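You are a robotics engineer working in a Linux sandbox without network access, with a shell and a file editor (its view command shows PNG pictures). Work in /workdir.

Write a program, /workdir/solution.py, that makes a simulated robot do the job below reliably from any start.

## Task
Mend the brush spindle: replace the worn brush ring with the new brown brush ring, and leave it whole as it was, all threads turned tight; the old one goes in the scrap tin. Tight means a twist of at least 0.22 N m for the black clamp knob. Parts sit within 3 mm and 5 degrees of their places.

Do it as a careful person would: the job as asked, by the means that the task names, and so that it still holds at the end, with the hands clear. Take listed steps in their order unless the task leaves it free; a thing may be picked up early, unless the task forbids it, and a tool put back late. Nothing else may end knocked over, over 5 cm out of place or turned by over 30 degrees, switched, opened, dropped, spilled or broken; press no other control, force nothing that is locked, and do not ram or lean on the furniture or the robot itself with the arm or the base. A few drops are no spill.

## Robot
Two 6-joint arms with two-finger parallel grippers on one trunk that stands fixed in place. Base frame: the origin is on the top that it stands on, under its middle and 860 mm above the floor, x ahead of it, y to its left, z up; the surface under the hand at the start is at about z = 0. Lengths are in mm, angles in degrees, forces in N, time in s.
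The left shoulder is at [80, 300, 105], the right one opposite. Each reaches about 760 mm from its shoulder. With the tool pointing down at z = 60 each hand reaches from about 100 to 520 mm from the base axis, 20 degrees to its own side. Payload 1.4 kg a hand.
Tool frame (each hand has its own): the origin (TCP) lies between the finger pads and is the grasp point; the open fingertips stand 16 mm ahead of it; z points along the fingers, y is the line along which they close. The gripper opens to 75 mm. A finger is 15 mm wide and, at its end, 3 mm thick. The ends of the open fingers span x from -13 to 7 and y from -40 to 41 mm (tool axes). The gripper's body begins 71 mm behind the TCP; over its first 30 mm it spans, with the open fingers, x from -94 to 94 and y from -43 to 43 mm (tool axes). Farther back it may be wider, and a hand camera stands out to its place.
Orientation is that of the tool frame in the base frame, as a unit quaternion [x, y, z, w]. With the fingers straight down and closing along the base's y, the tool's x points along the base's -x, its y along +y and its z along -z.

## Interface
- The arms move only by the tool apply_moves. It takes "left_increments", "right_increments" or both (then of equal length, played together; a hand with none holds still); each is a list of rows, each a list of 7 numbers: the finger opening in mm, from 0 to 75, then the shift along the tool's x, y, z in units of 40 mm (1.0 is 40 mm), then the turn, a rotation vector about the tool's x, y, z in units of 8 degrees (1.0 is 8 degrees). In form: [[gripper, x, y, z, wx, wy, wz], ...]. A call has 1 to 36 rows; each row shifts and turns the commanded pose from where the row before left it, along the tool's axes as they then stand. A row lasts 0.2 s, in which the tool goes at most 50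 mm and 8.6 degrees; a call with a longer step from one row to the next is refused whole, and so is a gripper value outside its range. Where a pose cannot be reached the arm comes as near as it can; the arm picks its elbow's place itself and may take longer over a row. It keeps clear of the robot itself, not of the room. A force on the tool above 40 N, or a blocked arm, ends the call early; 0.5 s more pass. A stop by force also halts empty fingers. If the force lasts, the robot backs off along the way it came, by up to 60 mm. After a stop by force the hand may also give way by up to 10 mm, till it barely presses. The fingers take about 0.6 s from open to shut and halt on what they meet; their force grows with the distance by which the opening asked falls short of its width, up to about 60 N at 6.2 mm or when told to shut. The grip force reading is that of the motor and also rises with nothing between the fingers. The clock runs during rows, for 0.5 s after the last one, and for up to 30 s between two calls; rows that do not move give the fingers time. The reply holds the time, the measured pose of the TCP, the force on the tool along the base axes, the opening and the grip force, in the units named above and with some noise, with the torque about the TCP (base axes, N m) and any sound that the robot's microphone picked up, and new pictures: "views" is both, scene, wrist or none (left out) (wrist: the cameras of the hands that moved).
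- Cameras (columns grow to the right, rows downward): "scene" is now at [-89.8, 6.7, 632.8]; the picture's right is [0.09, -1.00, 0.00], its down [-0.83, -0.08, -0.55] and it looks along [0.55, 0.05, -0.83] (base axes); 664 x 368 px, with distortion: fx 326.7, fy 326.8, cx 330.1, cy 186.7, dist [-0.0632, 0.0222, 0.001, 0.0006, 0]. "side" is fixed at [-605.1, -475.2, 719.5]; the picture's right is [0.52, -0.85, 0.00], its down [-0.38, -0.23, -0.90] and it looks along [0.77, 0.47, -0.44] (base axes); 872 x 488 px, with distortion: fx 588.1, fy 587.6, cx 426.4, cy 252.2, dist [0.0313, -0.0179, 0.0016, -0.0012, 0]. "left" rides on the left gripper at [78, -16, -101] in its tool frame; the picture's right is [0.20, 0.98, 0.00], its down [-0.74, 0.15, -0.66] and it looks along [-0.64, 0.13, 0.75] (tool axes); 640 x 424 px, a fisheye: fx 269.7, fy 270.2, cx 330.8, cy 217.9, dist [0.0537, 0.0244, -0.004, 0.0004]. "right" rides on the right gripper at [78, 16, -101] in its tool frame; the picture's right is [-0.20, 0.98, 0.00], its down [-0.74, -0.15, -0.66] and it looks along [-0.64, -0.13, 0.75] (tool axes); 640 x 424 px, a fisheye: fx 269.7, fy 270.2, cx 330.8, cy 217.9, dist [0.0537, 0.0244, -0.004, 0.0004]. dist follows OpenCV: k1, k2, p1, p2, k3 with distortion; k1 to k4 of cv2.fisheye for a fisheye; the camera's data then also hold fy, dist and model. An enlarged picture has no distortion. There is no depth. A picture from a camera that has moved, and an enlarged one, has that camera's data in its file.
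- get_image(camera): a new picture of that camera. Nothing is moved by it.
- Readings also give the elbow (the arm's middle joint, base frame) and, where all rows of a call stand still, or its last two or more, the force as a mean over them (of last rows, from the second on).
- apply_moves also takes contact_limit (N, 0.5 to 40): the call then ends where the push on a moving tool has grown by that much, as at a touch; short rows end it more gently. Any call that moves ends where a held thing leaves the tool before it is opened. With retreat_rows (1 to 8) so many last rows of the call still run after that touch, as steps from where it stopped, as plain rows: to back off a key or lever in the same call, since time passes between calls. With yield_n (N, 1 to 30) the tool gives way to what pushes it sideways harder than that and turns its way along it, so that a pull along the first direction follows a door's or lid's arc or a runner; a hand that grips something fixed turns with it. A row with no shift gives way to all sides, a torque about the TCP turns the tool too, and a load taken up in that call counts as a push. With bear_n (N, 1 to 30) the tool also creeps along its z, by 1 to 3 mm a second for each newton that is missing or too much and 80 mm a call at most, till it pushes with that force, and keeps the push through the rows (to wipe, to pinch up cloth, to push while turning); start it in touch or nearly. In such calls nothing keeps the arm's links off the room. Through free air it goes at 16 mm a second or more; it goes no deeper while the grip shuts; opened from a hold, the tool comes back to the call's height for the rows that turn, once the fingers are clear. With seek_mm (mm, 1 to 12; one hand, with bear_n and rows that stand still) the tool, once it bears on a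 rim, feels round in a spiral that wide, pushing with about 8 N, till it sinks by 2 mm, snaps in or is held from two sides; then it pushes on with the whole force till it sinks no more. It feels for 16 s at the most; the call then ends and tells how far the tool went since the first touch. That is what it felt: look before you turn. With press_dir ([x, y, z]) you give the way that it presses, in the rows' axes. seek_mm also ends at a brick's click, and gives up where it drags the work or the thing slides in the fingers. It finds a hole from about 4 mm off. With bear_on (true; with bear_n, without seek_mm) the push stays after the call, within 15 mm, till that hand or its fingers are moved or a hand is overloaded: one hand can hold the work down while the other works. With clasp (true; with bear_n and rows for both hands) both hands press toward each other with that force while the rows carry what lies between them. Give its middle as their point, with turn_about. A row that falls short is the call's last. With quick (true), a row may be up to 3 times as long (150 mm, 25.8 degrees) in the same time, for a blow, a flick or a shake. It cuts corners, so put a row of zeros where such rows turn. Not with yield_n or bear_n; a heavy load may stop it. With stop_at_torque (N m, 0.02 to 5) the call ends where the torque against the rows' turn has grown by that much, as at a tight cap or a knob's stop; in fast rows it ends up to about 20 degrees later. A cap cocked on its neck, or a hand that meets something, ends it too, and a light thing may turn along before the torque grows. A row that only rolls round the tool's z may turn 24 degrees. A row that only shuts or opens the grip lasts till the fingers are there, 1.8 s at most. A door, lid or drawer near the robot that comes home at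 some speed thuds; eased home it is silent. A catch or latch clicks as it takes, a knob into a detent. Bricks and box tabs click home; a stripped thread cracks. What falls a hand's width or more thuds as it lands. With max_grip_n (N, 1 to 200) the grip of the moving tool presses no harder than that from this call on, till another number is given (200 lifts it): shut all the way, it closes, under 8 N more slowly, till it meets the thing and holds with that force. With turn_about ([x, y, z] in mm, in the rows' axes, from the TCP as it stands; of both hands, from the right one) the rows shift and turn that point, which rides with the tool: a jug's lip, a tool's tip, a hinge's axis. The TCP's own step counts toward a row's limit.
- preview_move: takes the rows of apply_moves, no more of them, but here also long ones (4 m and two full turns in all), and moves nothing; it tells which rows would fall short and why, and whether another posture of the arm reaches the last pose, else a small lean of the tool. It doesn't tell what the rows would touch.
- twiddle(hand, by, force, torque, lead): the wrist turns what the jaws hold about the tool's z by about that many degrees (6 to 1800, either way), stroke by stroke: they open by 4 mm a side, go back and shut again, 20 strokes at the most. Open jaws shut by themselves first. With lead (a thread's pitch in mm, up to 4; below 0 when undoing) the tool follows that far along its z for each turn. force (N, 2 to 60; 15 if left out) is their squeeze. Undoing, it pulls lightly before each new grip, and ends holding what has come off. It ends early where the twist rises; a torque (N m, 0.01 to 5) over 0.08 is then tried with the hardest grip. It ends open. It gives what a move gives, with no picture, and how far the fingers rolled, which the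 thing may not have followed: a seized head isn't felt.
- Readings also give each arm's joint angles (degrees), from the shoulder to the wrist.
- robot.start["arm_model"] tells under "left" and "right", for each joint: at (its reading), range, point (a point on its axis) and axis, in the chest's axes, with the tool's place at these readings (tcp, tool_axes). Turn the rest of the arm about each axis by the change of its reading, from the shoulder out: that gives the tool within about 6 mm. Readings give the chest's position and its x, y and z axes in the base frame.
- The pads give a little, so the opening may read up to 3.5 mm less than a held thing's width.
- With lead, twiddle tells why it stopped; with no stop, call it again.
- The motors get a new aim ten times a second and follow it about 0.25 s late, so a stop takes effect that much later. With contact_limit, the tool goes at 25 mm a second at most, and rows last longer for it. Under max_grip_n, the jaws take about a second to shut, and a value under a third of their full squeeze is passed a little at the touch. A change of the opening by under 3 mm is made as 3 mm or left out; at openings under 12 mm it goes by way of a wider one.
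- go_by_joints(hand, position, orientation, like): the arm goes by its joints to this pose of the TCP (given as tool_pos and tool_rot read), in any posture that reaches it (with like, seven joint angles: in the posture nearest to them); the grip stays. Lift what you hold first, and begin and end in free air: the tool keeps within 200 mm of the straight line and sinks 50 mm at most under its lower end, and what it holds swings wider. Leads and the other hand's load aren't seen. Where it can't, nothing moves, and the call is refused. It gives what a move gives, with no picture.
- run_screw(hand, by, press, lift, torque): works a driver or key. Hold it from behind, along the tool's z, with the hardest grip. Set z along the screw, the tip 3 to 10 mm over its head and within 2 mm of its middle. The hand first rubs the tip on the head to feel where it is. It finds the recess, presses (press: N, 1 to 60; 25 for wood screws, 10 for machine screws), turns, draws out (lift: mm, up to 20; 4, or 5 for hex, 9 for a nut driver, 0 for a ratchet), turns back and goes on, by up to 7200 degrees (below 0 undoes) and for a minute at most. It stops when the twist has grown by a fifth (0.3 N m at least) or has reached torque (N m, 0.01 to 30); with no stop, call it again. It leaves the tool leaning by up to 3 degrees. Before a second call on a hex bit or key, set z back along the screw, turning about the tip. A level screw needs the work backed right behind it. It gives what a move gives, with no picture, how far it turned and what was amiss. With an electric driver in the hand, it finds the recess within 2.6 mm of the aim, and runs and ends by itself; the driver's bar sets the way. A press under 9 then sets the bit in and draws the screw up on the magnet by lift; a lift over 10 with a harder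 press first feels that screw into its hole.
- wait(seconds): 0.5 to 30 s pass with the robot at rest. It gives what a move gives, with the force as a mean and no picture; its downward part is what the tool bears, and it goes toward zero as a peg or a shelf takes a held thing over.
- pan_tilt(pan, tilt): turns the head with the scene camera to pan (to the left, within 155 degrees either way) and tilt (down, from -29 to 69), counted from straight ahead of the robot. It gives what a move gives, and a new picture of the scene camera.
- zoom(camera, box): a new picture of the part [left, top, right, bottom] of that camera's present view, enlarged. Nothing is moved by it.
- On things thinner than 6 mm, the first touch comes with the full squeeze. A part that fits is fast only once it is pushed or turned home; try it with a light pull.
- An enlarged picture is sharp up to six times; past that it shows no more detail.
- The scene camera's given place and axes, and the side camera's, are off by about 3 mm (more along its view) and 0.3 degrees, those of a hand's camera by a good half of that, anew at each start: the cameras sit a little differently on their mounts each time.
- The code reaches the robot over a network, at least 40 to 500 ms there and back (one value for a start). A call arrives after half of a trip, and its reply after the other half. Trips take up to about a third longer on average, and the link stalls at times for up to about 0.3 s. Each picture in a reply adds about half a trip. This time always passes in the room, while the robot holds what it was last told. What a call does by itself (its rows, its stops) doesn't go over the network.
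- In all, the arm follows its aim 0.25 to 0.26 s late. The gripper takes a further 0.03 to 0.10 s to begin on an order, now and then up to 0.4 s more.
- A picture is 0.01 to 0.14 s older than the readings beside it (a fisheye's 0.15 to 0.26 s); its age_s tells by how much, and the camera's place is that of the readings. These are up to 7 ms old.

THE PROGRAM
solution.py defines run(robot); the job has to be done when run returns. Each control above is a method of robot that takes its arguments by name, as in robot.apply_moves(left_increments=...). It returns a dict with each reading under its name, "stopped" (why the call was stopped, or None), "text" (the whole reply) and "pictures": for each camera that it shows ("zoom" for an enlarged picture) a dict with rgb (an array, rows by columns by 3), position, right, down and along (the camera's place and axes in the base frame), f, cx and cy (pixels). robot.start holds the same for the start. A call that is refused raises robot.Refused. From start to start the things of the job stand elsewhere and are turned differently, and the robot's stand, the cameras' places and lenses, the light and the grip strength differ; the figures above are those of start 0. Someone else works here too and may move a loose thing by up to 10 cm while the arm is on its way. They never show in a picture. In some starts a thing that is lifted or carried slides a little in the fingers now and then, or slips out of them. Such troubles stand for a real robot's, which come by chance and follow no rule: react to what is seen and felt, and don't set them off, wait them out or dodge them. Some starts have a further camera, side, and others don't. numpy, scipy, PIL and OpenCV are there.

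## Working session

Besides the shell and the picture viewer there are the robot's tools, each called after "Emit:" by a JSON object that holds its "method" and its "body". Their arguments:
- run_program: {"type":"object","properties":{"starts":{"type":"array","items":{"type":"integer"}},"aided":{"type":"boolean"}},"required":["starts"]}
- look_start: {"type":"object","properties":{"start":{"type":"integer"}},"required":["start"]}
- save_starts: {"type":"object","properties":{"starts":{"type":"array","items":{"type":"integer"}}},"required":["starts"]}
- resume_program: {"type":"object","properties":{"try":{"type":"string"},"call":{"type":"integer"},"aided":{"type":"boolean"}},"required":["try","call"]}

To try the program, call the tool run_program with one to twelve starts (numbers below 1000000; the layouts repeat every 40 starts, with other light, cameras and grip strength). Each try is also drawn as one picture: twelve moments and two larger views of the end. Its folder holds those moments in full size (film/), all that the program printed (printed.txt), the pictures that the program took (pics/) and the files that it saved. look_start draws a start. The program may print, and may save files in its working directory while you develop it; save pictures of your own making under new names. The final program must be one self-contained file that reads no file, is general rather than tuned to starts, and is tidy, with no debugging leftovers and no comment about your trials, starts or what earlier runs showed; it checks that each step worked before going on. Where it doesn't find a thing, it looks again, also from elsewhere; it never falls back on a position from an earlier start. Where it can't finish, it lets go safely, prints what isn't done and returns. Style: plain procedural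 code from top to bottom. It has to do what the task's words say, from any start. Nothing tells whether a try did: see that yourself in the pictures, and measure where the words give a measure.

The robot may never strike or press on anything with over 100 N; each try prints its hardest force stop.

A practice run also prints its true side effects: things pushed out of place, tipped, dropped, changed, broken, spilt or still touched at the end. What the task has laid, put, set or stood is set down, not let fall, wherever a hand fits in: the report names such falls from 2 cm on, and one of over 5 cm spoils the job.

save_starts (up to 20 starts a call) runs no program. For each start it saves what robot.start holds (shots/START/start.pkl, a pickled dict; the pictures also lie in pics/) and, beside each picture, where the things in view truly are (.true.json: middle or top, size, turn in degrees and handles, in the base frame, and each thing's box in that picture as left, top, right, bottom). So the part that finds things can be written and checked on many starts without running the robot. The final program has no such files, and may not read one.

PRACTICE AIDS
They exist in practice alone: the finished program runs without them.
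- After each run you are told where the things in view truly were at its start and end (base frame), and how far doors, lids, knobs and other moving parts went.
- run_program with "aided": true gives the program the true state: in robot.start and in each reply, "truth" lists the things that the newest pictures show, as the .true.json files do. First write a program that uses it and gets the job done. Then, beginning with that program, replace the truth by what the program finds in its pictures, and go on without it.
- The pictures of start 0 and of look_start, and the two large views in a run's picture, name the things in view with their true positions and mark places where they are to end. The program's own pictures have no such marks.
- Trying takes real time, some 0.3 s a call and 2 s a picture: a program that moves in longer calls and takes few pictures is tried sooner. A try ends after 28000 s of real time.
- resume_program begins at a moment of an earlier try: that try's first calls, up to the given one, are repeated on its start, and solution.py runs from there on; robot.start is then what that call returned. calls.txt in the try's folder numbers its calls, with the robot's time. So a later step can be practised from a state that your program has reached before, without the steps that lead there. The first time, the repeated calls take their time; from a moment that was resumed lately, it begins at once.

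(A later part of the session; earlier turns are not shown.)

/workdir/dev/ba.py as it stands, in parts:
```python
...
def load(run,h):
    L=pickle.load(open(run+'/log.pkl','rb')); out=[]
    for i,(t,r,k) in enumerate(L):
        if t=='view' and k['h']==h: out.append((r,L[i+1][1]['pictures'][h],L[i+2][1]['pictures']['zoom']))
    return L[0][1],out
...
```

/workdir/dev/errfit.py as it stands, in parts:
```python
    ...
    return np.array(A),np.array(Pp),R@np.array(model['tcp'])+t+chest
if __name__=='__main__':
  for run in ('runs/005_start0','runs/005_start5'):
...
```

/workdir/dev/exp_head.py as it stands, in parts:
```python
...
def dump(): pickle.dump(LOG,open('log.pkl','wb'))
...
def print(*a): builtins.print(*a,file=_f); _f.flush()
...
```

```bash
cd /workdir
mkdir -p src; cat > src/a_kin.py <<'EOF'
"""Replace the worn brush ring on the polisher spindle.

Each arm first calibrates itself from the pictures of its hand camera. The parts then come off
the spindle one by one and go back in the reverse order, with the new ring at the bottom.
Lengths are in mm, angles in degrees unless a name says otherwise.
"""
import cv2
import numpy as np
from scipy.linalg import block_diag
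from scipy.optimize import least_squares
from scipy.spatial import cKDTree
from scipy.spatial.transform import Rotation

UP = np.array([0.0, 0.0, 1.0])
JOINTS = [0, 1, 3, 4, 5, 6]


# ---------------------------------------------------------------- geometry and kinematics

def turn(vector):
    """Rotation matrix of a rotation vector in degrees."""
    return Rotation.from_rotvec(vector, degrees=True).as_matrix()


def turn_between(start, end):
    """Rotation vector in degrees, in base axes, that takes one orientation to the other."""
    return Rotation.from_matrix(end @ start.T).as_rotvec(degrees=True)


def unit(v):
    return v / np.maximum(np.linalg.norm(v, axis=-1, keepdims=True), 1e-12)


def heading(azimuth):
    return np.array([np.cos(np.radians(azimuth)), np.sin(np.radians(azimuth)), 0.0])


def hand_axes(azimuth, tilt, roll=0.0):
    """Fingers pointing down, leant forward by tilt along azimuth, and rolled about themselves."""
    return turn(azimuth * UP) @ turn([0, -tilt, 0]) @ np.diag([-1.0, 1.0, -1.0]) @ turn(roll * UP)


def squared_up(axes):
    u, _, v = np.linalg.svd(axes)
    return u @ v


def cross_matrices(v):
    return np.cross(np.eye(3), v[..., None, :])


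def chain(arm, q):
    """Joint axes, points on them and the tool pose for the joint angles q."""
    rot, shift = np.eye(3), arm["chest"]
    steps = turn(arm["axes"] * (q - arm["zero"])[:, None])
    axes, points = np.empty((6, 3)), np.empty((6, 3))
    for j, (axis, point, step) in enumerate(zip(arm["axes"], arm["points"], steps)):
        axes[j], points[j] = rot @ axis, rot @ point + shift
        shift = shift + rot @ (point - step @ point)
        rot = rot @ step
    return axes, points, rot @ arm["tcp"] + shift, rot @ arm["tool"]


def jacobian(axes, points, at):
    """Shift of the point `at` and turn of the hand for one degree of each joint."""
    return np.vstack([np.radians(np.cross(axes, at - points)).T, axes.T])


def joint_loads(arm, q):
    """Rough torque of the arm's own weight on each joint, in N m."""
    axes, points, tcp, _ = chain(arm, q)
    lumps = [(1, 1.2, (points[1] + points[2]) / 2), (2, 1.0, (points[2] + points[3]) / 2),
             (3, 0.5, points[4]), (4, 0.4, points[5]), (5, 0.7, (points[5] + tcp) / 2)]
    loads = np.zeros(6)
    for link, mass, centre in lumps:
        arms = np.cross(centre - points[:link + 1], -0.00981 * mass * UP)
        loads[:link + 1] += (arms * axes[:link + 1]).sum(1)
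    return loads


def true_joints(arm, q, play):
    return q + arm["offset"] + arm["flex"] * joint_loads(arm, q) + play


def true_pose(arm, q, pos, rot, play):
    """Where the hand truly is when it reads (q, pos, rot)."""
    _, _, pos0, rot0 = chain(arm, q)
    _, _, pos1, rot1 = chain(arm, true_joints(arm, q, play))
    change = rot1 @ rot0.T
    return pos1 + change @ (pos - pos0), change @ rot


def solve_joints(arm, pos, rot):
    """Joint readings that put the hand truly at this pose, and how far they fall short."""
    q = np.array([arm["axes"][0][2] * azimuth_to(arm, pos), 10.0, 100.0, 40.0, 90.0, 0.0])
    weight = np.array([1.0, 1.0, 1.0, 3.0, 3.0, 3.0])
    for _ in range(40):
        axes, points, now, now_rot = chain(arm, true_joints(arm, q, arm["play"]))
        error = weight * np.r_[pos - now, turn_between(now_rot, rot)]
        jac = weight[:, None] * jacobian(axes, points, now)
        step = np.linalg.solve(jac.T @ jac + 0.01 * np.eye(6), jac.T @ error)
        before, q = q, np.clip(q + step / max(1.0, np.abs(step).max() / 20), *arm["limits"])
        if np.abs(q - before).max() < 0.002:
            break
    return q, np.linalg.norm(error)


def azimuth_to(arm, pos):
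    way = pos[:2] - arm["foot"][:2]
    return np.degrees(np.arctan2(way[1], way[0]))


def read_pose(reply, hand):
    q = np.array(reply[hand + "_joint angles"], float)[JOINTS]
    return q, np.array(reply[hand + "_tool_pos"], float), Rotation.from_quat(reply[hand + "_tool_rot"]).as_matrix()


def new_arm(start, hand):
    """Everything that is known about one arm; calibration fills in the errors."""
    model, lens = start["arm_model"][hand], start["pictures"][hand]
    _, pos, rot = read_pose(start, hand)
    chest = np.array(start["chest position"], float)
    points = np.array(model["point"], float)[JOINTS]
    tool = squared_up(np.array(model["tool_axes"], float).T)
    return {
        "hand": hand, "chest": chest, "foot": (chest + points[0]) * [1, 1, 0], "points": points,
        "axes": unit(np.array(model["axis"], float)[JOINTS]), "zero": np.array(model["at"], float)[JOINTS],
        "limits": np.array(model["range"], float)[JOINTS].T, "tcp": np.array(model["tcp"], float), "tool": tool,
        "lens": {key: lens[key] for key in ("f", "fy", "cx", "cy", "dist", "model")},
        "size": lens["rgb"].shape[1::-1], "eye": rot.T @ (lens["position"] - pos), "eye_rot": tool.T @ picture_axes(lens),
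        "offset": np.zeros(6), "flex": np.zeros(6), "mount": np.zeros(6), "play": np.zeros(6),
        "aim": (pos, rot), "reply": start, "grip": 75.0, "views": [], "map": None,
    }


# ---------------------------------------------------------------- cameras

def picture_axes(picture):
    return squared_up(np.array([picture["right"], picture["down"], picture["along"]], float).T)


def lens_pixels(lens, local):
    """Pixels of points given in the camera's own axes."""
    x, y, z = local[..., 0], local[..., 1], local[..., 2]
    if lens.get("model") == "fisheye":
        radius = np.maximum(np.hypot(x, y), 1e-9)
        angle = np.arctan2(radius, z)
        scale = angle * np.polyval(np.r_[lens["dist"][::-1], 1], angle ** 2) / radius
    else:
        scale = 1 / np.maximum(z, 1e-3)
    return np.stack([lens["f"] * x * scale + lens["cx"], lens.get("fy", lens["f"]) * y * scale + lens["cy"]], -1)


def lens_rays(lens, pixels):
    """Unit rays, in the camera's own axes, through these pixels."""
    flat = (pixels - [lens["cx"], lens["cy"]]) / [lens["f"], lens.get("fy", lens["f"])]
    if lens.get("model") != "fisheye":
        return unit(np.concatenate([flat, np.ones_like(flat[..., :1])], -1))
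    angles = np.linspace(0, 1.7, 2000)
    angle = np.interp(np.linalg.norm(flat, axis=-1), angles * np.polyval(np.r_[lens["dist"][::-1], 1], angles ** 2), angles)
    return np.concatenate([unit(flat) * np.sin(angle)[..., None], np.cos(angle)[..., None]], -1)


def project(view, points):
    return lens_pixels(view["lens"], (points - view["pos"]) @ view["rot"])


def place_view(arm, view):
    """Work out the true place of the camera, and of the hand, for a picture of this arm."""
    pos, rot = true_pose(arm, view["q"], view["read_pos"], view["read_rot"], view["play"])
    view["pos"], view["rot"] = pos + rot @ arm["mount"][:3], rot @ turn(arm["mount"][3:])
    view["tool_rot"] = rot @ arm["eye_rot"].T
    view["tool_pos"] = pos - view["tool_rot"] @ arm["eye"]
    return view


def new_view(arm, picture):
    lens = {key: picture[key] for key in ("f", "fy", "cx", "cy", "dist", "model") if key in picture}
    return place_view(arm, {
        "rgb": picture["rgb"], "lens": lens, "q": read_pose(arm["reply"], arm["hand"])[0], "play": arm["play"].copy(),
        "read_pos": np.array(picture["position"], float), "read_rot": picture_axes(picture),
        "opening": arm["reply"][arm["hand"] + "_gripper_width"]})


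# ---------------------------------------------------------------- self-calibration

PLAY = np.array([0.15, 0.06, 0.07, 0.07, 0.07, 0.07])
SPREAD = np.r_[[0.3, 0.7, 0.7, 3.0, 3.0, 3.0], [0.01, 0.1, 0.15, 0.5, 0.5, 0.5], [2.0] * 3, [0.2] * 3]


def add_features(view):
    grey = cv2.cvtColor(view["rgb"], cv2.COLOR_RGB2GRAY)
    keys, view["marks"] = cv2.SIFT_create(contrastThreshold=0.015, enable_precise_upscale=True).detectAndCompute(grey, None)
    view["pixels"] = np.array([key.pt for key in keys]).reshape(-1, 2)
    view["rays"] = lens_rays(view["lens"], view["pixels"])


def match_views(a, b, slack):
    """Pairs of features that look alike and fit the two cameras' places within slack (radians)."""
    pairs = cv2.BFMatcher().knnMatch(a["marks"], b["marks"], k=2)
    pairs = np.array([(m.queryIdx, m.trainIdx) for m, n in pairs if m.distance < 0.75 * n.distance], int).reshape(-1, 2)
    ray_a, ray_b = a["rays"][pairs[:, 0]] @ a["rot"].T, b["rays"][pairs[:, 1]] @ b["rot"].T
    riding = np.linalg.norm(a["pixels"][pairs[:, 0]] - b["pixels"][pairs[:, 1]], axis=1) < 3
    off_plane = np.abs((ray_a * np.cross(unit(a["pos"] - b["pos"]), ray_b)).sum(1))
    return pairs[(off_plane < slack) & ~riding]


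def find_landmarks(views, slack):
    """Chain the matches into landmarks: their places, and their sightings (view, feature, landmark)."""
    parent = {}

    def root(key):
        while parent.setdefault(key, key) != key:
            key = parent[key]
        return key

    for i, a in enumerate(views):
        for j, b in enumerate(views[:i]):
            for m, n in match_views(a, b, slack):
                parent[root((i, m))] = root((j, n))
    tracks = {}
    for key in list(parent):
        tracks.setdefault(root(key), []).append(key)
    places, sightings = [], []
    for track in tracks.values():
        if len(track) < 3 or len({i for i, _ in track}) < len(track):
            continue
        eyes = np.array([views[i]["pos"] for i, _ in track])
        rays = np.array([views[i]["rot"] @ views[i]["rays"][m] for i, m in track])
        across = np.eye(3) - rays[:, :, None] * rays[:, None, :]
        place = np.linalg.solve(across.sum(0) + 1e-9 * np.eye(3), np.einsum("nij,nj->i", across, eyes))
        distance = np.linalg.norm(place - eyes, axis=1)
        miss = np.linalg.norm(unit(place - eyes) - rays, axis=1)
        if np.ptp(eyes, axis=0).max() > 50 and miss.max() < slack and 120 < distance.min() < 3000:
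            sightings += [(i, m, len(places)) for i, m in track]
            places.append(place)
    return np.array(places).reshape(-1, 3), np.array(sightings, int).reshape(-1, 3)


def sighting_terms(places, eyes, rays, focal, scatter):
    """Robustly weighted misses in pixels, their derivatives by landmark and by camera, and the plain misses."""
    distance = np.linalg.norm(places - eyes, axis=1)[:, None]
    sight = (places - eyes) / distance
    miss = focal * (sight - rays)
    size = np.linalg.norm(miss, axis=1)
    weight = (1 / 0.3 / np.sqrt(1 + (size / scatter) ** 2))[:, None, None]
    by_place = weight * focal * (np.eye(3) - sight[:, :, None] * sight[:, None, :]) / distance[:, :, None]
    by_camera = np.concatenate([-by_place, weight * np.radians(focal) * cross_matrices(rays)], 2)
    return weight[:, 0] * miss, by_place, by_camera, size


def view_jacobian(arm, view):
    axes, points, _, _ = chain(arm, true_joints(arm, view["q"], view["play"]))
    return jacobian(axes, points, view["pos"])


def calibrate(arm, slack):
    """Bundle adjustment of joint offsets, joint flex, camera mount, play and landmarks; gives the misses."""
    views = arm["views"]
    places, sightings = find_landmarks(views, slack)
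    if len(places) < 40:
        return None
    count, (seen_in, _, seen) = len(views), sightings.T
    local = np.array([views[i]["rays"][m] for i, m, _ in sightings])
    prior = 1 / np.r_[SPREAD, np.tile(PLAY, count)] ** 2
    for round_ in range(25):
        eyes, rots = np.array([v["pos"] for v in views]), np.array([v["rot"] for v in views])
        rays = np.einsum("nij,nj->ni", rots[seen_in], local)
        scatter = max(0.4, 150 * slack * 0.7 ** round_)
        miss, by_place, by_camera, size = sighting_terms(places[seen], eyes[seen_in], rays, arm["lens"]["f"], scatter)
        place_h, place_g = np.tile(1e-5 * np.eye(3), (len(places), 1, 1)), np.zeros((len(places), 3))
        camera_h, camera_g = np.zeros((count, 6, 6)), np.zeros((count, 6))
        for jac, hessian, gradient, index in ((by_place, place_h, place_g, seen), (by_camera, camera_h, camera_g, seen_in)):
            np.add.at(hessian, index, jac.transpose(0, 2, 1) @ jac)
            np.add.at(gradient, index, np.einsum("nij,ni->nj", jac, miss))
        link = np.zeros((count, 6, len(places), 3))
        link[seen_in, :, seen, :] = by_camera.transpose(0, 2, 1) @ by_place
        link = link.reshape(6 * count, -1, 3)
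        place_inverse = np.linalg.inv(place_h)
        carried = np.einsum("axi,xij->axj", link, place_inverse).reshape(6 * count, -1)
        hessian = block_diag(*camera_h) - carried @ link.reshape(6 * count, -1).T
        gradient = camera_g.ravel() - carried @ place_g.ravel()
        jacs = [view_jacobian(arm, v) for v in views]
        shared = [np.hstack([j, j * joint_loads(arm, v["q"]), block_diag(v["rot"], v["rot"])]) for j, v in zip(jacs, views)]
        effect = np.hstack([np.vstack(shared), block_diag(*jacs)])
        errors = np.concatenate([arm["offset"], arm["flex"], arm["mount"]] + [v["play"] for v in views])
        step = -np.linalg.solve(effect.T @ hessian @ effect + np.diag(prior), effect.T @ gradient + prior * errors)
        places = places - np.einsum("xij,xj->xi", place_inverse, place_g + np.einsum("axi,a->xi", link, effect @ step))
        arm["offset"], arm["flex"], arm["mount"], *plays = (errors + step).reshape(-1, 6)
        for view, play in zip(views, plays):
            view["play"] = play
            place_view(arm, view)
    good = (size < 0.8) & (np.bincount(seen, size < 0.8)[seen] >= 3)
    arm["map"] = {"places": places[seen[good]], "marks": np.array([views[i]["marks"][m] for i, m, _ in sightings[good]])}
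    return size


def fix_on_map(arm, view):
    """Find the joints' present play from the landmarks that this picture shows."""
    add_features(view)
    places, marks = arm["map"]["places"], arm["map"]["marks"]
    near = cKDTree(project(view, places)).query_ball_point(view["pixels"], 6.0)
    pairs = []
    for feature, options in enumerate(near):
        if options:
            unlike = np.linalg.norm(marks[options] - view["marks"][feature], axis=1)
            if unlike.min() < 230:
                pairs.append((feature, options[unlike.argmin()]))
    if len(pairs) < 15:
        return 0
    features, landmarks = np.array(pairs).T
    for scatter in (3, 2, 1, 0.6, 0.4, 0.4, 0.4):
        rays = view["rays"][features] @ view["rot"].T
        miss, _, by_camera, size = sighting_terms(places[landmarks], view["pos"], rays, arm["lens"]["f"], scatter)
        jac = by_camera.reshape(-1, 6) @ view_jacobian(arm, view)
        prior = 1 / (2 * PLAY) ** 2
        view["play"] = view["play"] - np.linalg.solve(jac.T @ jac + np.diag(prior), jac.T @ miss.ravel() + prior * view["play"])
        place_view(arm, view)
    arm["play"] = view["play"].copy()
    return int((size < 0.8).sum())
EOF
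cat > dev/t_cal.py <<'EOF'
import sys,time,pickle; sys.path[:0]=['dev','src']
from a_kin import *
import ba
np.set_printoptions(precision=2,suppress=True,linewidth=200)
out={}
for run in ('runs/005_start0','runs/005_start5'):
    for h in ('left','right'):
        st,V=ba.load(run,h); arm=new_arm(st,h); t=time.time()
        for r,p,z in V[:16]:
            arm['reply']=r; v=new_view(arm,p); add_features(v); arm['views'].append(v)
        for slack in (0.04,0.006):
            s=calibrate(arm,slack); print(run,h,len(s),'%.2f'%np.median(s),arm['offset'],arm['flex'],arm['mount'],'t%.1f'%(time.time()-t))
        zs=[]
        for i,(r,p,z) in enumerate(V):
            arm['reply']=r; arm['play']=np.zeros(6); v=new_view(arm,p); n=fix_on_map(arm,v); zs.append(new_view(arm,z))
            if i in(16,17): print('  ',n,arm['play'])
        out[run,h]=(arm,zs)
pickle.dump(out,open('dev/cal005.pkl','wb'))
EOF
python3 dev/t_cal.py
```

```text
runs/005_start0 left 5384 0.17 [-0.   -0.09  0.08  0.89  0.64  1.51] [0.   0.05 0.02 0.27 0.23 0.02] [ 2.56 -0.85 -2.7   0.03  0.02 -0.06] t4.1
runs/005_start0 left 5132 0.15 [ 0.   -0.1   0.05  0.89  0.64  1.54] [0.   0.06 0.02 0.27 0.2  0.01] [ 2.58 -0.92 -2.62  0.02  0.01 -0.07] t7.2
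   344 [ 0.12 -0.03 -0.02  0.01 -0.01 -0.01]
   341 [-0.14 -0.02  0.02 -0.02  0.03  0.02]
runs/005_start0 right 3174 0.18 [0.   0.04 0.06 3.17 1.02 1.12] [0.   0.03 0.02 0.14 0.22 0.05] [-0.76  0.71  2.04 -0.16 -0.07 -0.03] t4.8
runs/005_start0 right 3366 0.16 [-0.    0.09 -0.01  3.28  1.03  1.11] [0.   0.03 0.01 0.15 0.2  0.06] [-0.73  0.62  1.99 -0.18 -0.06 -0.03] t8.5
   172 [-0.17 -0.06  0.07  0.    0.   -0.02]
   180 [ 0.18  0.02  0.03 -0.03  0.    0.04]
runs/005_start5 left 5272 0.18 [ 0.   -0.01  0.08  0.71 -0.88  0.7 ] [0.   0.04 0.02 0.18 0.29 0.02] [ 0.52  0.5  -2.01  0.07  0.11  0.08] t3.7
runs/005_start5 left 4786 0.16 [ 0.    0.01  0.09  0.69 -0.88  0.69] [0.   0.04 0.01 0.2  0.3  0.02] [ 0.55  0.39 -1.95  0.08  0.12  0.08] t6.5
   295 [ 0.17  0.01  0.01 -0.03  0.03  0.04]
   299 [-0.07 -0.03  0.02 -0.02  0.07  0.08]
runs/005_start5 right 3421 0.17 [-0.   -0.19  0.21  3.08  0.3   3.94] [0.   0.02 0.1  0.02 0.25 0.03] [ 2.01  2.5  -2.57  0.02  0.03 -0.01] t4.3
runs/005_start5 right 3276 0.15 [-0.   -0.11  0.26  3.05  0.29  3.96] [0.   0.02 0.08 0.06 0.25 0.02] [ 1.8   2.25 -2.66  0.02  0.07  0.04] t7.6
   185 [-0.1   0.04 -0.04  0.02  0.03  0.04]
   187 [ 0.11 -0.01 -0.01  0.01 -0.04 -0.03]
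```

```bash
cd /workdir; cat > dev/meas.py <<'EOF'
import sys,time,pickle; sys.path[:0]=['dev','src']
from a_kin import *
from PIL import Image
from scipy.ndimage import map_coordinates
np.set_printoptions(precision=2,suppress=True,linewidth=200)
def profile_view(view,centre,side_range=(-45,45),zr=(-5,180),s=5):
    """picture warped onto the vertical plane through centre that faces the camera"""
    w=unit((centre-view['pos'])*[1,1,0]); l=np.cross(w,UP)
    a,b=np.meshgrid(np.arange(*side_range,1/s),np.arange(zr[1],zr[0],-1/s))
    uv=project(view,centre*[1,1,0]+a[...,None]*l+b[...,None]*UP).astype(np.float32)
    im=cv2.remap(view['rgb'],uv[...,0],uv[...,1],cv2.INTER_CUBIC)
    im=(255*(im/255.)**0.7).astype(np.uint8).copy()
    for z in range(int(np.ceil(zr[0]/10))*10,int(zr[1]),10):
        y=int((zr[1]-z)*s); cv2.line(im,(0,y),(12,y),(0,255,0),1); cv2.putText(im,str(z),(14,y+4),0,0.35,(0,255,0))
    cv2.line(im,(int(-side_range[0]*s),0),(int(-side_range[0]*s),im.shape[0]),(0,255,255),1)
    return im
if __name__=='__main__':
    D=pickle.load(open('dev/cal005.pkl','rb'))
    ims=[]
    for (run,h),(arm,zs) in D.items():
        S=np.array([295,75 if run[-1]=='0' else 125,0.])
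        i=np.argmin([v['pos'][2] for v in zs]); print(run,h,zs[i]['pos'])
        ims.append(profile_view(zs[i],S,s=4))
    Image.fromarray(np.hstack(ims)).save('view/a.png')
EOF
python3 dev/meas.py
```

```text
runs/005_start0 left [101.37 162.46 149.72]
runs/005_start0 right [ 139.68 -133.29  141.44]
runs/005_start5 left [ 91.56 187.07 149.95]
runs/005_start5 right [140.07 -87.96 142.75]
```

View /workdir/view/a.png

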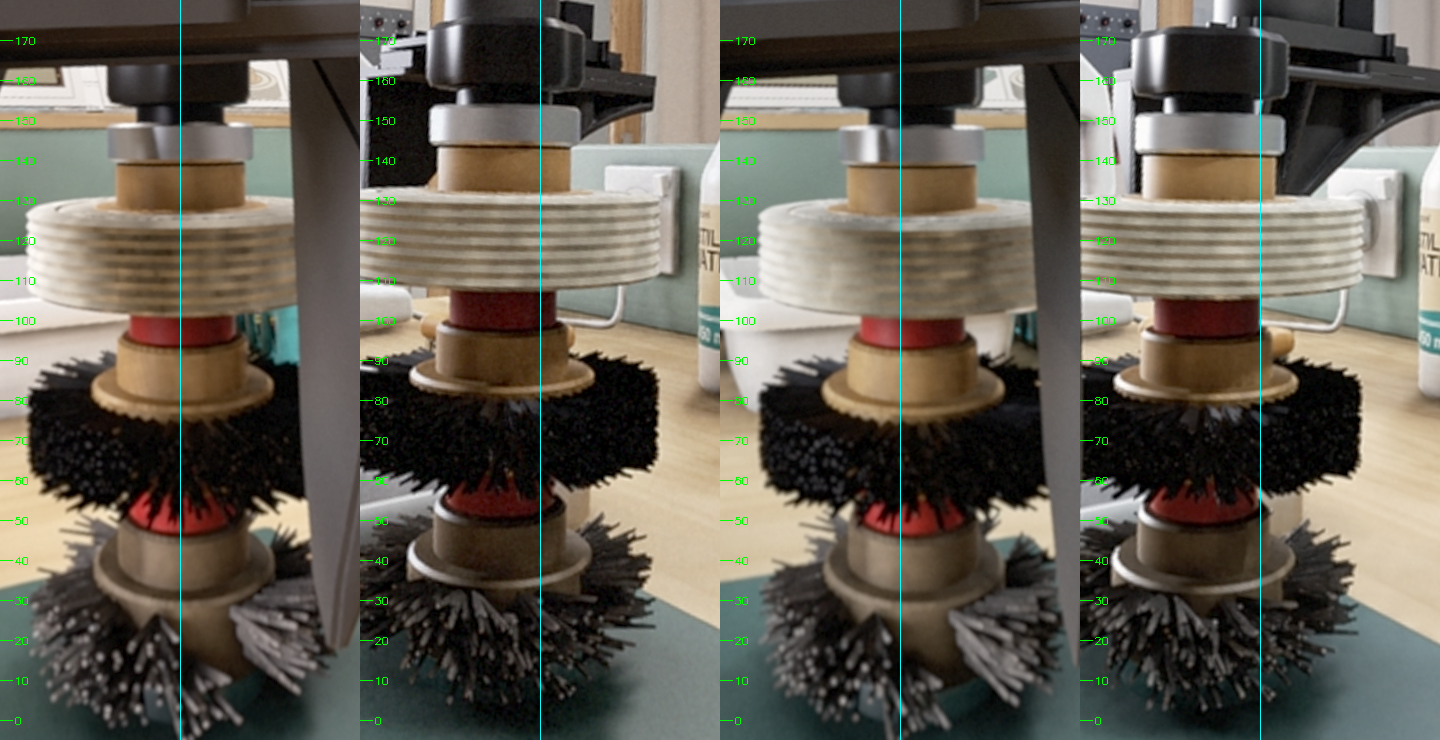

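```bash
cd /workdir; cat > dev/fing.py <<'EOF'
import sys,time,pickle; sys.path[:0]=['dev','src']
from a_kin import *
from PIL import Image
D=pickle.load(open('dev/cal005.pkl','rb'))
rows=[]
for (run,h),(arm,zs) in D.items():
    ims=[]
    for sg in (-1,1):
        s=4
        a,b=np.meshgrid(np.arange(-45,45,1/s),np.arange(-80,25,1/s))
        acc=[]
        for v in arm['views']:
            P=np.stack([a,np.full_like(a,sg*37.5),b],-1)@v['tool_rot'].T+v['tool_pos']
            uv=project(v,P).astype(np.float32)
            acc.append(cv2.remap(v['rgb'],uv[...,0],uv[...,1],cv2.INTER_CUBIC))
        im=np.mean(acc,0); im=(255*(im/255.)**0.55).astype(np.uint8).copy()
        for z in range(-80,25,10):
            y=int((z+80)*s); cv2.line(im,(0,y),(8,y),(0,255,0),1); cv2.putText(im,str(z),(10,y+4),0,0.35,(0,255,0))
        for x in range(-40,45,10): cv2.line(im,(int((x+45)*s),im.shape[0]-8),(int((x+45)*s),im.shape[0]),(0,255,0),1)
        cv2.drawMarker(im,(45*s,80*s),(0,255,255),0,10); cv2.drawMarker(im,(45*s,96*s),(0,255,255),0,10)
        ims.append(im)
    rows.append(np.hstack(ims))
Image.fromarray(np.vstack([np.hstack(rows[:2]),np.hstack(rows[2:])])).save('view/a.png')
EOF
python3 dev/fing.py
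```

```text
(no output)
```

View /workdir/view/a.png

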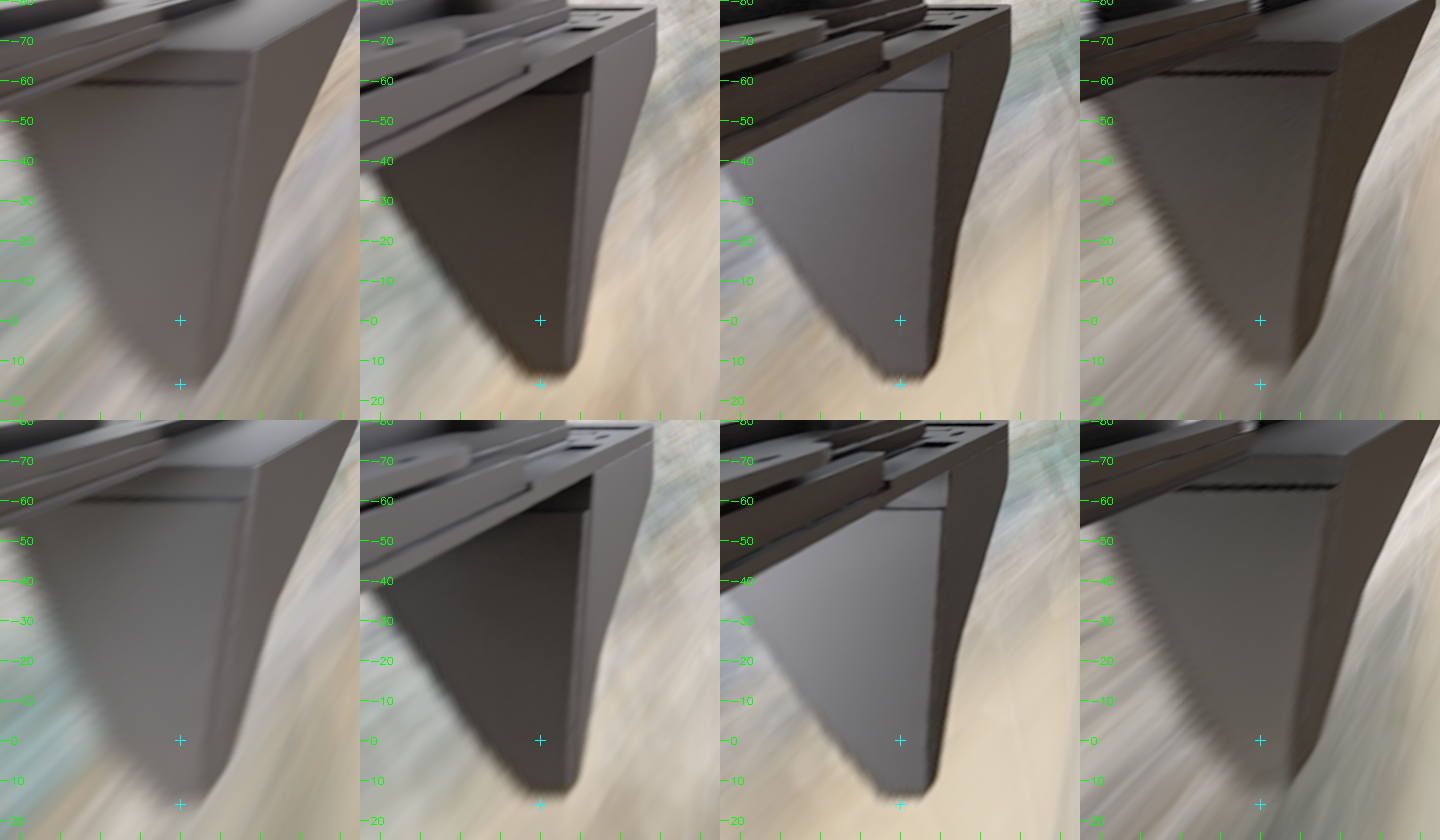

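```bash
cd /workdir
sed -i 's/from scipy.spatial import cKDTree/from scipy.spatial import ConvexHull, cKDTree/' src/a_kin.py
cat > src/b_see.py <<'EOF'


# ---------------------------------------------------------------- shapes and their outlines

# A shape is a list of coaxial cylinders (radius, foot, top, edges); the letters name the edges
# that show in a picture: t the top rim, b the bottom rim, s the sides. A bore has no height.
NECK = [(16.0, 19.0, 31.0, "tbs"), (5.5, 31.0, 31.0, "t")]
BRUSH = [(35.0, 1.0, 16.0, ""), (22.5, 17.0, 19.0, "tb")] + NECK
FELT = [(38.0, 0.0, 19.0, "tbs"), (22.5, 19.0, 19.0, "t")] + NECK
SPACER = [(13.0, 0.0, 12.0, "tbs"), (5.5, 12.0, 12.0, "t")]
WASHER = [(18.0, 0.0, 9.0, "tbs"), (5.5, 9.0, 9.0, "t")]
KNOB = [(11.0, 0.0, 6.0, "bs"), (18.0, 6.0, 20.0, "tbs")]

FINGER = [(6, 0, 16), (-5, 0, 16), (6, 3, 16), (-5, 3, 16), (-40, 0, -38), (-40, 0, -70), (13, 0, -70),
          (-30, 30, -70), (13, 30, -70), (13, 30, -55)]
PALM = [(x, y, z) for x in (-40, 24) for y in (-75, 75) for z in (-130, -67)]
FINGER_FACES, PALM_FACES = ConvexHull(FINGER).equations, ConvexHull(PALM).equations


def raised(shape, by):
    return [(radius, foot + by, top + by, edges) for radius, foot, top, edges in shape]


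def behind_hand(view, points, margin=1.5):
    """Which points the camera's own hand hides."""
    eye = (view["pos"] - view["tool_pos"]) @ view["tool_rot"]
    local = (points - view["tool_pos"]) @ view["tool_rot"]
    jaw = np.array([0, view["opening"] / 2, 0])
    hidden = np.zeros(len(points), bool)
    for faces, mirror, shift in ((FINGER_FACES, [1, 1, 1], jaw), (FINGER_FACES, [1, -1, 1], jaw), (PALM_FACES, [1, 1, 1], 0)):
        start = faces[:, :3] @ (eye * mirror - shift) + faces[:, 3] - margin
        rate = ((local - eye) * mirror) @ faces[:, :3].T
        crossing = -start / np.where(np.abs(rate) < 1e-9, 1e-9, rate)
        hidden |= np.where(rate < 0, crossing, 0).max(1) < np.where(rate < 0, 1, crossing).min(1).clip(max=1)
    return hidden


def behind_shape(shape, eye, points):
    """Which points the shape hides from the eye; all is given in the shape's own axes."""
    way = eye - points
    rise = np.where(np.abs(way[:, 2]) < 1e-9, 1e-9, way[:, 2])
    nearest = -(points[:, :2] * way[:, :2]).sum(1) / (way[:, :2] ** 2).sum(1)
    hidden = np.zeros(len(points), bool)
    for radius, foot, top, _ in shape:
        if top - foot > 0.5:
            low, high = np.sort([(foot + 0.1 - points[:, 2]) / rise, (top - 0.1 - points[:, 2]) / rise], axis=0)
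            closest = points[:, :2] + np.clip(nearest, np.maximum(low, 0), high)[:, None] * way[:, :2]
            hidden |= (high > 0) & (np.linalg.norm(closest, axis=1) < radius - 0.1)
    return hidden


def facing(axis, way):
    """Axes with z along the axis and x towards way."""
    side = unit(np.cross(axis, way))
    return np.column_stack([np.cross(side, axis), side, axis])


def in_picture(view, pixels, margin=3):
    height, width = view["rgb"].shape[:2]
    inside = (pixels > margin).all(-1) & (pixels < [width - 1 - margin, height - 1 - margin]).all(-1)
    if view["lens"].get("model") == "fisheye":
        inside &= np.linalg.norm(pixels - [width / 2, height / 2], axis=-1) < 0.48 * width
    return inside


def outline(view, shape, foot_point, axis=UP, spacing=1.5):
    """Points on the visible edges of a shape, and the edges' normals in the picture."""
    axes = facing(axis, view["pos"] - foot_point)
    eye = (view["pos"] - foot_point) @ axes
    points, tangents = [], []
    for radius, foot, top, edges in shape:
        angles = np.linspace(0, 2 * np.pi, max(24, int(2 * np.pi * min(radius, 22) / spacing)), endpoint=False)
        ring = np.column_stack([np.cos(angles), np.sin(angles), 0 * angles])
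        for letter, height in (("t", top), ("b", foot)):
            if letter in edges:
                points.append(radius * ring + height * UP)
                tangents.append(np.cross(UP, ring))
        if "s" in edges:
            heights = np.arange(foot + 1, top - 0.9, spacing)[:, None]
            graze = np.degrees(np.arccos(min(1, radius / eye[0])))
            for angle in (graze, -graze):
                points.append(radius * heading(angle) + heights * UP)
                tangents.append(np.tile(UP, (len(heights), 1)))
    points, tangents = np.vstack(points), np.vstack(tangents)
    seen = ~behind_shape(shape, eye, points)
    points, tangents = points[seen] @ axes.T + foot_point, tangents[seen] @ axes.T
    pixels = project(view, points)
    normals = unit(project(view, points + 0.2 * tangents) - pixels) @ [[0, 1], [-1, 0]]
    seen = in_picture(view, pixels) & ~behind_hand(view, points)
    return points[seen], normals[seen]


# ---------------------------------------------------------------- fitting shapes to pictures

def sample(image, pixels):
    flat = pixels.reshape(-1, 2).astype(np.float32)
    padded = np.vstack([flat, np.zeros((-len(flat) % 1024 + 1024, 2), np.float32)]).reshape(-1, 1024, 2)
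    values = cv2.remap(image, padded, None, cv2.INTER_LINEAR)
    return values.reshape(-1, *image.shape[2:])[:len(flat)].reshape(*pixels.shape[:-1], *image.shape[2:])


def slopes(view, blur):
    """Slopes of brightness and of two colour differences along the picture's columns and rows."""
    if ("slopes", blur) not in view:
        mix = np.float32([[0.58, 1.1, 0.6], [0.58, -1.1, 0.6], [0.58, 0, -1.2]])
        image = cv2.GaussianBlur((16 * np.sqrt(view["rgb"] + np.float32(12))) @ mix, (0, 0), blur)
        view["slopes", blur] = [cv2.Sobel(image, cv2.CV_32F, *order, scale=blur / 8) for order in ((1, 0), (0, 1))]
    return view["slopes", blur]


def edge_field(view, blur):
    """Direction of the edges as (cos, sin) of the doubled angle, fading where they are faint."""
    if ("edges", blur) not in view:
        dx, dy = slopes(view, blur)
        xx, yy, xy = (dx * dx).sum(2), (dy * dy).sum(2), (dx * dy).sum(2)
        view["edges", blur] = np.dstack([xx - yy, 2 * xy]) / (xx + yy + 25)[..., None]
    return view["edges", blur]


def pixels_per_mm(view, point):
    across = unit(np.cross(point - view["pos"], view["rot"][:, 1]))
    return np.linalg.norm(project(view, point + across) - project(view, point))


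def outline_scores(views, shape, foot_point, shifts, grain, axis=UP):
    """How well the outline lies on edges, from about 0 to 1, for each shift of the shape."""
    total, count = np.zeros(len(shifts)), 0
    for view in views:
        points, normals = outline(view, shape, foot_point, axis, spacing=max(1.5, 1.5 * grain))
        blur = float(np.clip(np.round(grain * pixels_per_mm(view, foot_point)) / 2, 0.8, 6))
        doubled = np.column_stack([normals[:, 0] ** 2 - normals[:, 1] ** 2, 2 * normals[:, 0] * normals[:, 1]])
        total += (sample(edge_field(view, blur), project(view, points + shifts[:, None])) * doubled).sum((1, 2))
        count += len(points)
    return total / (count + 5)


def shift_grid(ways, reaches, grain):
    """All shifts along these directions, each up to its reach."""
    steps = np.meshgrid(*[np.arange(-(reach // grain), reach // grain + 1) * grain for reach in reaches])
    return np.column_stack([step.ravel() for step in steps]) @ np.array(ways, float)


def edge_offsets(view, pixels, normals, reach, blur):
    """Distance along each normal to the clearest edge within reach, and how clear that is."""
    steps = np.linspace(-reach, reach, 21)
    dx, dy = (sample(slope, pixels[:, None] + steps[:, None] * normals[:, None]) for slope in slopes(view, blur))
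    nx, ny = normals[:, 0, None, None], normals[:, 1, None, None]
    across, along = np.linalg.norm(dx * nx + dy * ny, axis=2), np.linalg.norm(dx * ny - dy * nx, axis=2)
    left, middle, right = across[:, :-2], across[:, 1:-1], across[:, 2:]
    clear = np.where((middle >= left) & (middle > right), np.maximum(middle - 2 * along[:, 1:-1], 0), 0)
    best = (np.arange(len(pixels)), (np.sqrt(clear) * np.exp(-(steps[1:-1] / reach) ** 2)).argmax(1))
    between = 0.5 * (right - left)[best] / np.maximum((2 * middle - left - right)[best], 1e-6)
    return steps[1:-1][best[1]] + np.clip(between, -1, 1) * reach / 10, clear[best] ** 2 / (clear[best] ** 2 + 9)


def refine(views, shape, foot_point, freedoms, axis=UP):
    """Settle the shape on the edges. Each row of freedoms is a likely shift and turn (about the foot point)."""
    freedoms, amounts = np.array(freedoms, float), np.zeros(len(freedoms))
    point, direction = foot_point, axis
    for reach in (2.0, 1.5, 1.2, 1.0, 0.8, 0.8, 0.8):
        hessian, gradient, support, count = np.eye(len(amounts)), -amounts, 0, 0
        for view in views:
            points, normals = outline(view, shape, point, direction, spacing=1.0)
            scale, pixels = pixels_per_mm(view, point), project(view, points)
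            blur = float(np.clip(np.round(0.6 * scale) / 2, 0.8, 3))
            offsets, clear = edge_offsets(view, pixels, normals, max(reach * scale, 1.5), blur)
            motions = freedoms[:, None, :3] + np.cross(np.radians(freedoms[:, None, 3:]), points - point)
            jac = ((project(view, points + 0.01 * motions) - pixels) * normals).sum(2).T / 0.01
            noise = max(0.35 * reach * scale, 0.5)
            weight = clear / (1 + (offsets / noise) ** 2)
            hessian, gradient = hessian + jac.T @ (jac * weight[:, None]) / (2 * noise) ** 2, gradient + jac.T @ (weight * offsets) / (2 * noise) ** 2
            support, count = support + weight.sum(), count + len(points)
        amounts = amounts + np.linalg.solve(hessian, gradient)
        change = amounts @ freedoms
        point, direction = foot_point + change[:3], turn(change[3:]) @ axis
    return point, direction, support / (count + 10)


def free(shift=(0, 0, 0), lean=(0, 0, 0), axes=np.eye(3)):
    """Freedoms for refine: likely shifts along, and turns about, the given axes."""
    rows = block_diag(axes.T * np.array(shift)[:, None], axes.T * np.array(lean)[:, None])
    return rows[rows.any(1)]
EOF
cat > dev/draw.py <<'EOF'
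import numpy as np, cv2
from PIL import Image
def overlay(S,view,items,scale=1,flip=True,crop=None):
    im=(255*(view['rgb']/255.)**0.8).astype(np.uint8)
    im=cv2.resize(im,None,fx=scale,fy=scale,interpolation=cv2.INTER_CUBIC)
    for it in items:
        shape,p=it[:2]; ax=it[2] if len(it)>2 else S.UP; col=it[3] if len(it)>3 else (0,255,0)
        pts,n=S.outline(view,shape,p,ax,spacing=2.5)
        for u in (S.project(view,pts)+.5)*scale-.5: cv2.circle(im,(int(round(u[0]*16)),int(round(u[1]*16))),12,col,-1,cv2.LINE_AA,4)
    return im[::-1,::-1] if flip else im
def sheet(ims,cols,path,w=None):
    if w: ims=[cv2.resize(np.ascontiguousarray(i),(w,int(i.shape[0]*w/i.shape[1])),interpolation=cv2.INTER_AREA) for i in ims]
    h=max(i.shape[0] for i in ims); w=max(i.shape[1] for i in ims)
    W=np.zeros((h*-(-len(ims)//cols),w*cols,3),np.uint8)
    for k,i in enumerate(ims): W[k//cols*h:k//cols*h+i.shape[0],k%cols*w:k%cols*w+i.shape[1]]=i
    Image.fromarray(W).save(path)
EOF
cat > dev/build.sh <<'EOF'
#!/bin/bash
# builds dev/S.py (library for offline tests) and solution.py (library + optional extra files)
cd /workdir; cat src/*.py > dev/S.py; cat dev/S.py "$@" > solution.py; python3 -m py_compile solution.py
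EOF
chmod +x dev/build.sh; dev/build.sh; cat > dev/t_fit.py <<'EOF'
import sys,time,pickle; sys.path[:0]=['dev']
import S; from S import *; from draw import *
np.set_printoptions(precision=2,suppress=True,linewidth=200)
D=pickle.load(open('dev/cal005.pkl','rb'))
STACK=raised(BRUSH,24)+raised(SPACER,55)+raised(BRUSH,67)+raised(SPACER,98)+raised(FELT,110)+raised(WASHER,141)+raised(KNOB,150)
ims=[];fits=[]
for (run,h),(arm,zs) in D.items():
    S0=np.array([295,75 if run[-1]=='0' else 125,0.]); t=time.time()
    sh=shift_grid(np.eye(3),(16,16,6),2); sc=outline_scores(zs[:4],STACK,S0,sh,2); p=S0+sh[sc.argmax()]
    p,a,s=refine(zs[:16],STACK,p,free((3,3,3),(1,1,0)))
    print(run,h,sc.max().round(2),p-S0,np.degrees(a[:2]),s.round(2),'t%.1f'%(time.time()-t))
    p0,_,_=refine(zs[:16],STACK,p,free((3,3,3)))
    print('   pairs',np.array([refine(zs[i:i+2],STACK,p0,free((3,3,3)))[0]-p0 for i in range(0,16,2)]).std(0),'single',np.array([refine(zs[i:i+1],STACK,p0,free((3,3,3)))[0]-p0 for i in range(0,16,2)]).std(0))
    ims.append(overlay(S,zs[2],[(STACK,p,a)])); fits.append((zs[:16],p,a))
sheet(ims,2,'view/a.png')
# per-edge residuals
for k,(r,f,t,e) in enumerate(STACK):
  for letter in e:
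    shape=[(x[0],x[1],x[2],letter if j==k else '') for j,x in enumerate(STACK)]
    A=[];b=[];n=0
    for zs,p,a in fits:
      for v in zs:
        pts,nr=outline(v,shape,p,a,1.0)
        if len(pts)==0: continue
        px=project(v,pts); scl=pixels_per_mm(v,p+90*UP); o,c=edge_offsets(v,px,nr,1.5*scl,0.8); n+=len(pts)
        rad=pts-p; rad=unit(rad-(rad@a)[:,None]*a)
        J=np.stack([((project(v,pts+.01*d)-px)*nr).sum(1)/.01 for d in (rad,a)],1)/scl
        A.append(J[c>.4]); b.append(o[c>.4]/scl)
    if n<50: continue
    A=np.vstack(A);b=np.concatenate(b)
    s=least_squares(lambda x:np.r_[A@x-b,x*.3],[0,0],loss='cauchy',f_scale=.2)
    print((r,f,t),letter,'dr,dz',s.x,'found %.2f mad %.2f'%(len(b)/n,np.median(abs(s.fun))))
EOF
python3 dev/t_fit.py
```

```text
runs/005_start0 left 0.54 [-2.66 -1.35 -1.6 ] [ 0.44 -0.14] 0.17 t1.1
   pairs [0.55 0.4  0.28] single [0.62 0.74 0.44]
runs/005_start0 right 0.55 [-12.72  -0.54   2.58] [ 0.38 -0.08] 0.22 t1.0
   pairs [0.51 0.36 0.45] single [1.08 0.49 0.69]
runs/005_start5 left 0.57 [-2.74 -2.6  -1.27] [ 0.16 -0.28] 0.22 t1.0
   pairs [0.44 0.4  0.28] single [0.66 0.4  0.52]
runs/005_start5 right 0.51 [-15.43   2.61   0.66] [0.6  0.19] 0.22 t0.9
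   pairs [0.21 0.38 0.32] single [0.96 0.66 0.81]
(22.5, 41.0, 43.0) t dr,dz [-0.17 -0.18] found 0.83 mad 0.28
(22.5, 41.0, 43.0) b dr,dz [-0.39  1.07] found 0.74 mad 0.36
(16.0, 43.0, 55.0) t dr,dz [0.07 0.31] found 0.82 mad 0.22
(16.0, 43.0, 55.0) b dr,dz [0.08 0.41] found 0.61 mad 0.32
(16.0, 43.0, 55.0) s dr,dz [-0.25 -0.  ] found 0.56 mad 0.57
(13.0, 55.0, 67.0) b dr,dz [1.74 0.98] found 0.84 mad 0.27
(22.5, 84.0, 86.0) t dr,dz [ 0.01 -0.09] found 0.88 mad 0.29
(22.5, 84.0, 86.0) b dr,dz [-0.39 -0.02] found 0.71 mad 0.46
(16.0, 86.0, 98.0) t dr,dz [-0.89 -0.05] found 0.70 mad 0.30
(16.0, 86.0, 98.0) b dr,dz [-0.35  0.12] found 0.65 mad 0.37
(16.0, 86.0, 98.0) s dr,dz [-0.14  0.  ] found 0.59 mad 0.37
(13.0, 98.0, 110.0) b dr,dz [ 0.97 -0.15] found 0.80 mad 0.36
(13.0, 98.0, 110.0) s dr,dz [-0.4  0. ] found 0.63 mad 0.46
(38.0, 110.0, 129.0) t dr,dz [-0.09 -0.42] found 0.74 mad 0.34
(38.0, 110.0, 129.0) b dr,dz [-0.21  0.78] found 0.69 mad 0.28
(38.0, 110.0, 129.0) s dr,dz [-0.04 -0.  ] found 0.74 mad 0.39
(22.5, 129.0, 129.0) t dr,dz [-0.83  0.6 ] found 0.62 mad 0.27
(16.0, 129.0, 141.0) b dr,dz [-0.1   0.53] found 0.76 mad 0.40
(16.0, 129.0, 141.0) s dr,dz [ 0.17 -0.  ] found 0.63 mad 0.54
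(18.0, 141.0, 150.0) t dr,dz [-0.18  0.19] found 0.75 mad 0.31
(18.0, 141.0, 150.0) b dr,dz [0.27 0.46] found 0.75 mad 0.29
(18.0, 141.0, 150.0) s dr,dz [0.22 0.  ] found 0.72 mad 0.65
(5.5, 150.0, 150.0) t dr,dz [-0.02  0.21] found 1.00 mad 0.32
(11.0, 150.0, 156.0) b dr,dz [-0.38 -0.12] found 0.45 mad 0.46
(11.0, 150.0, 156.0) s dr,dz [0.11 0.  ] found 0.35 mad 0.55
(18.0, 156.0, 170.0) t dr,dz [-1.51 -0.12] found 0.62 mad 0.29
(18.0, 156.0, 170.0) b dr,dz [ 0.44 -0.43] found 0.59 mad 0.40
(18.0, 156.0, 170.0) s dr,dz [-0.36  0.  ] found 0.65 mad 0.78
```

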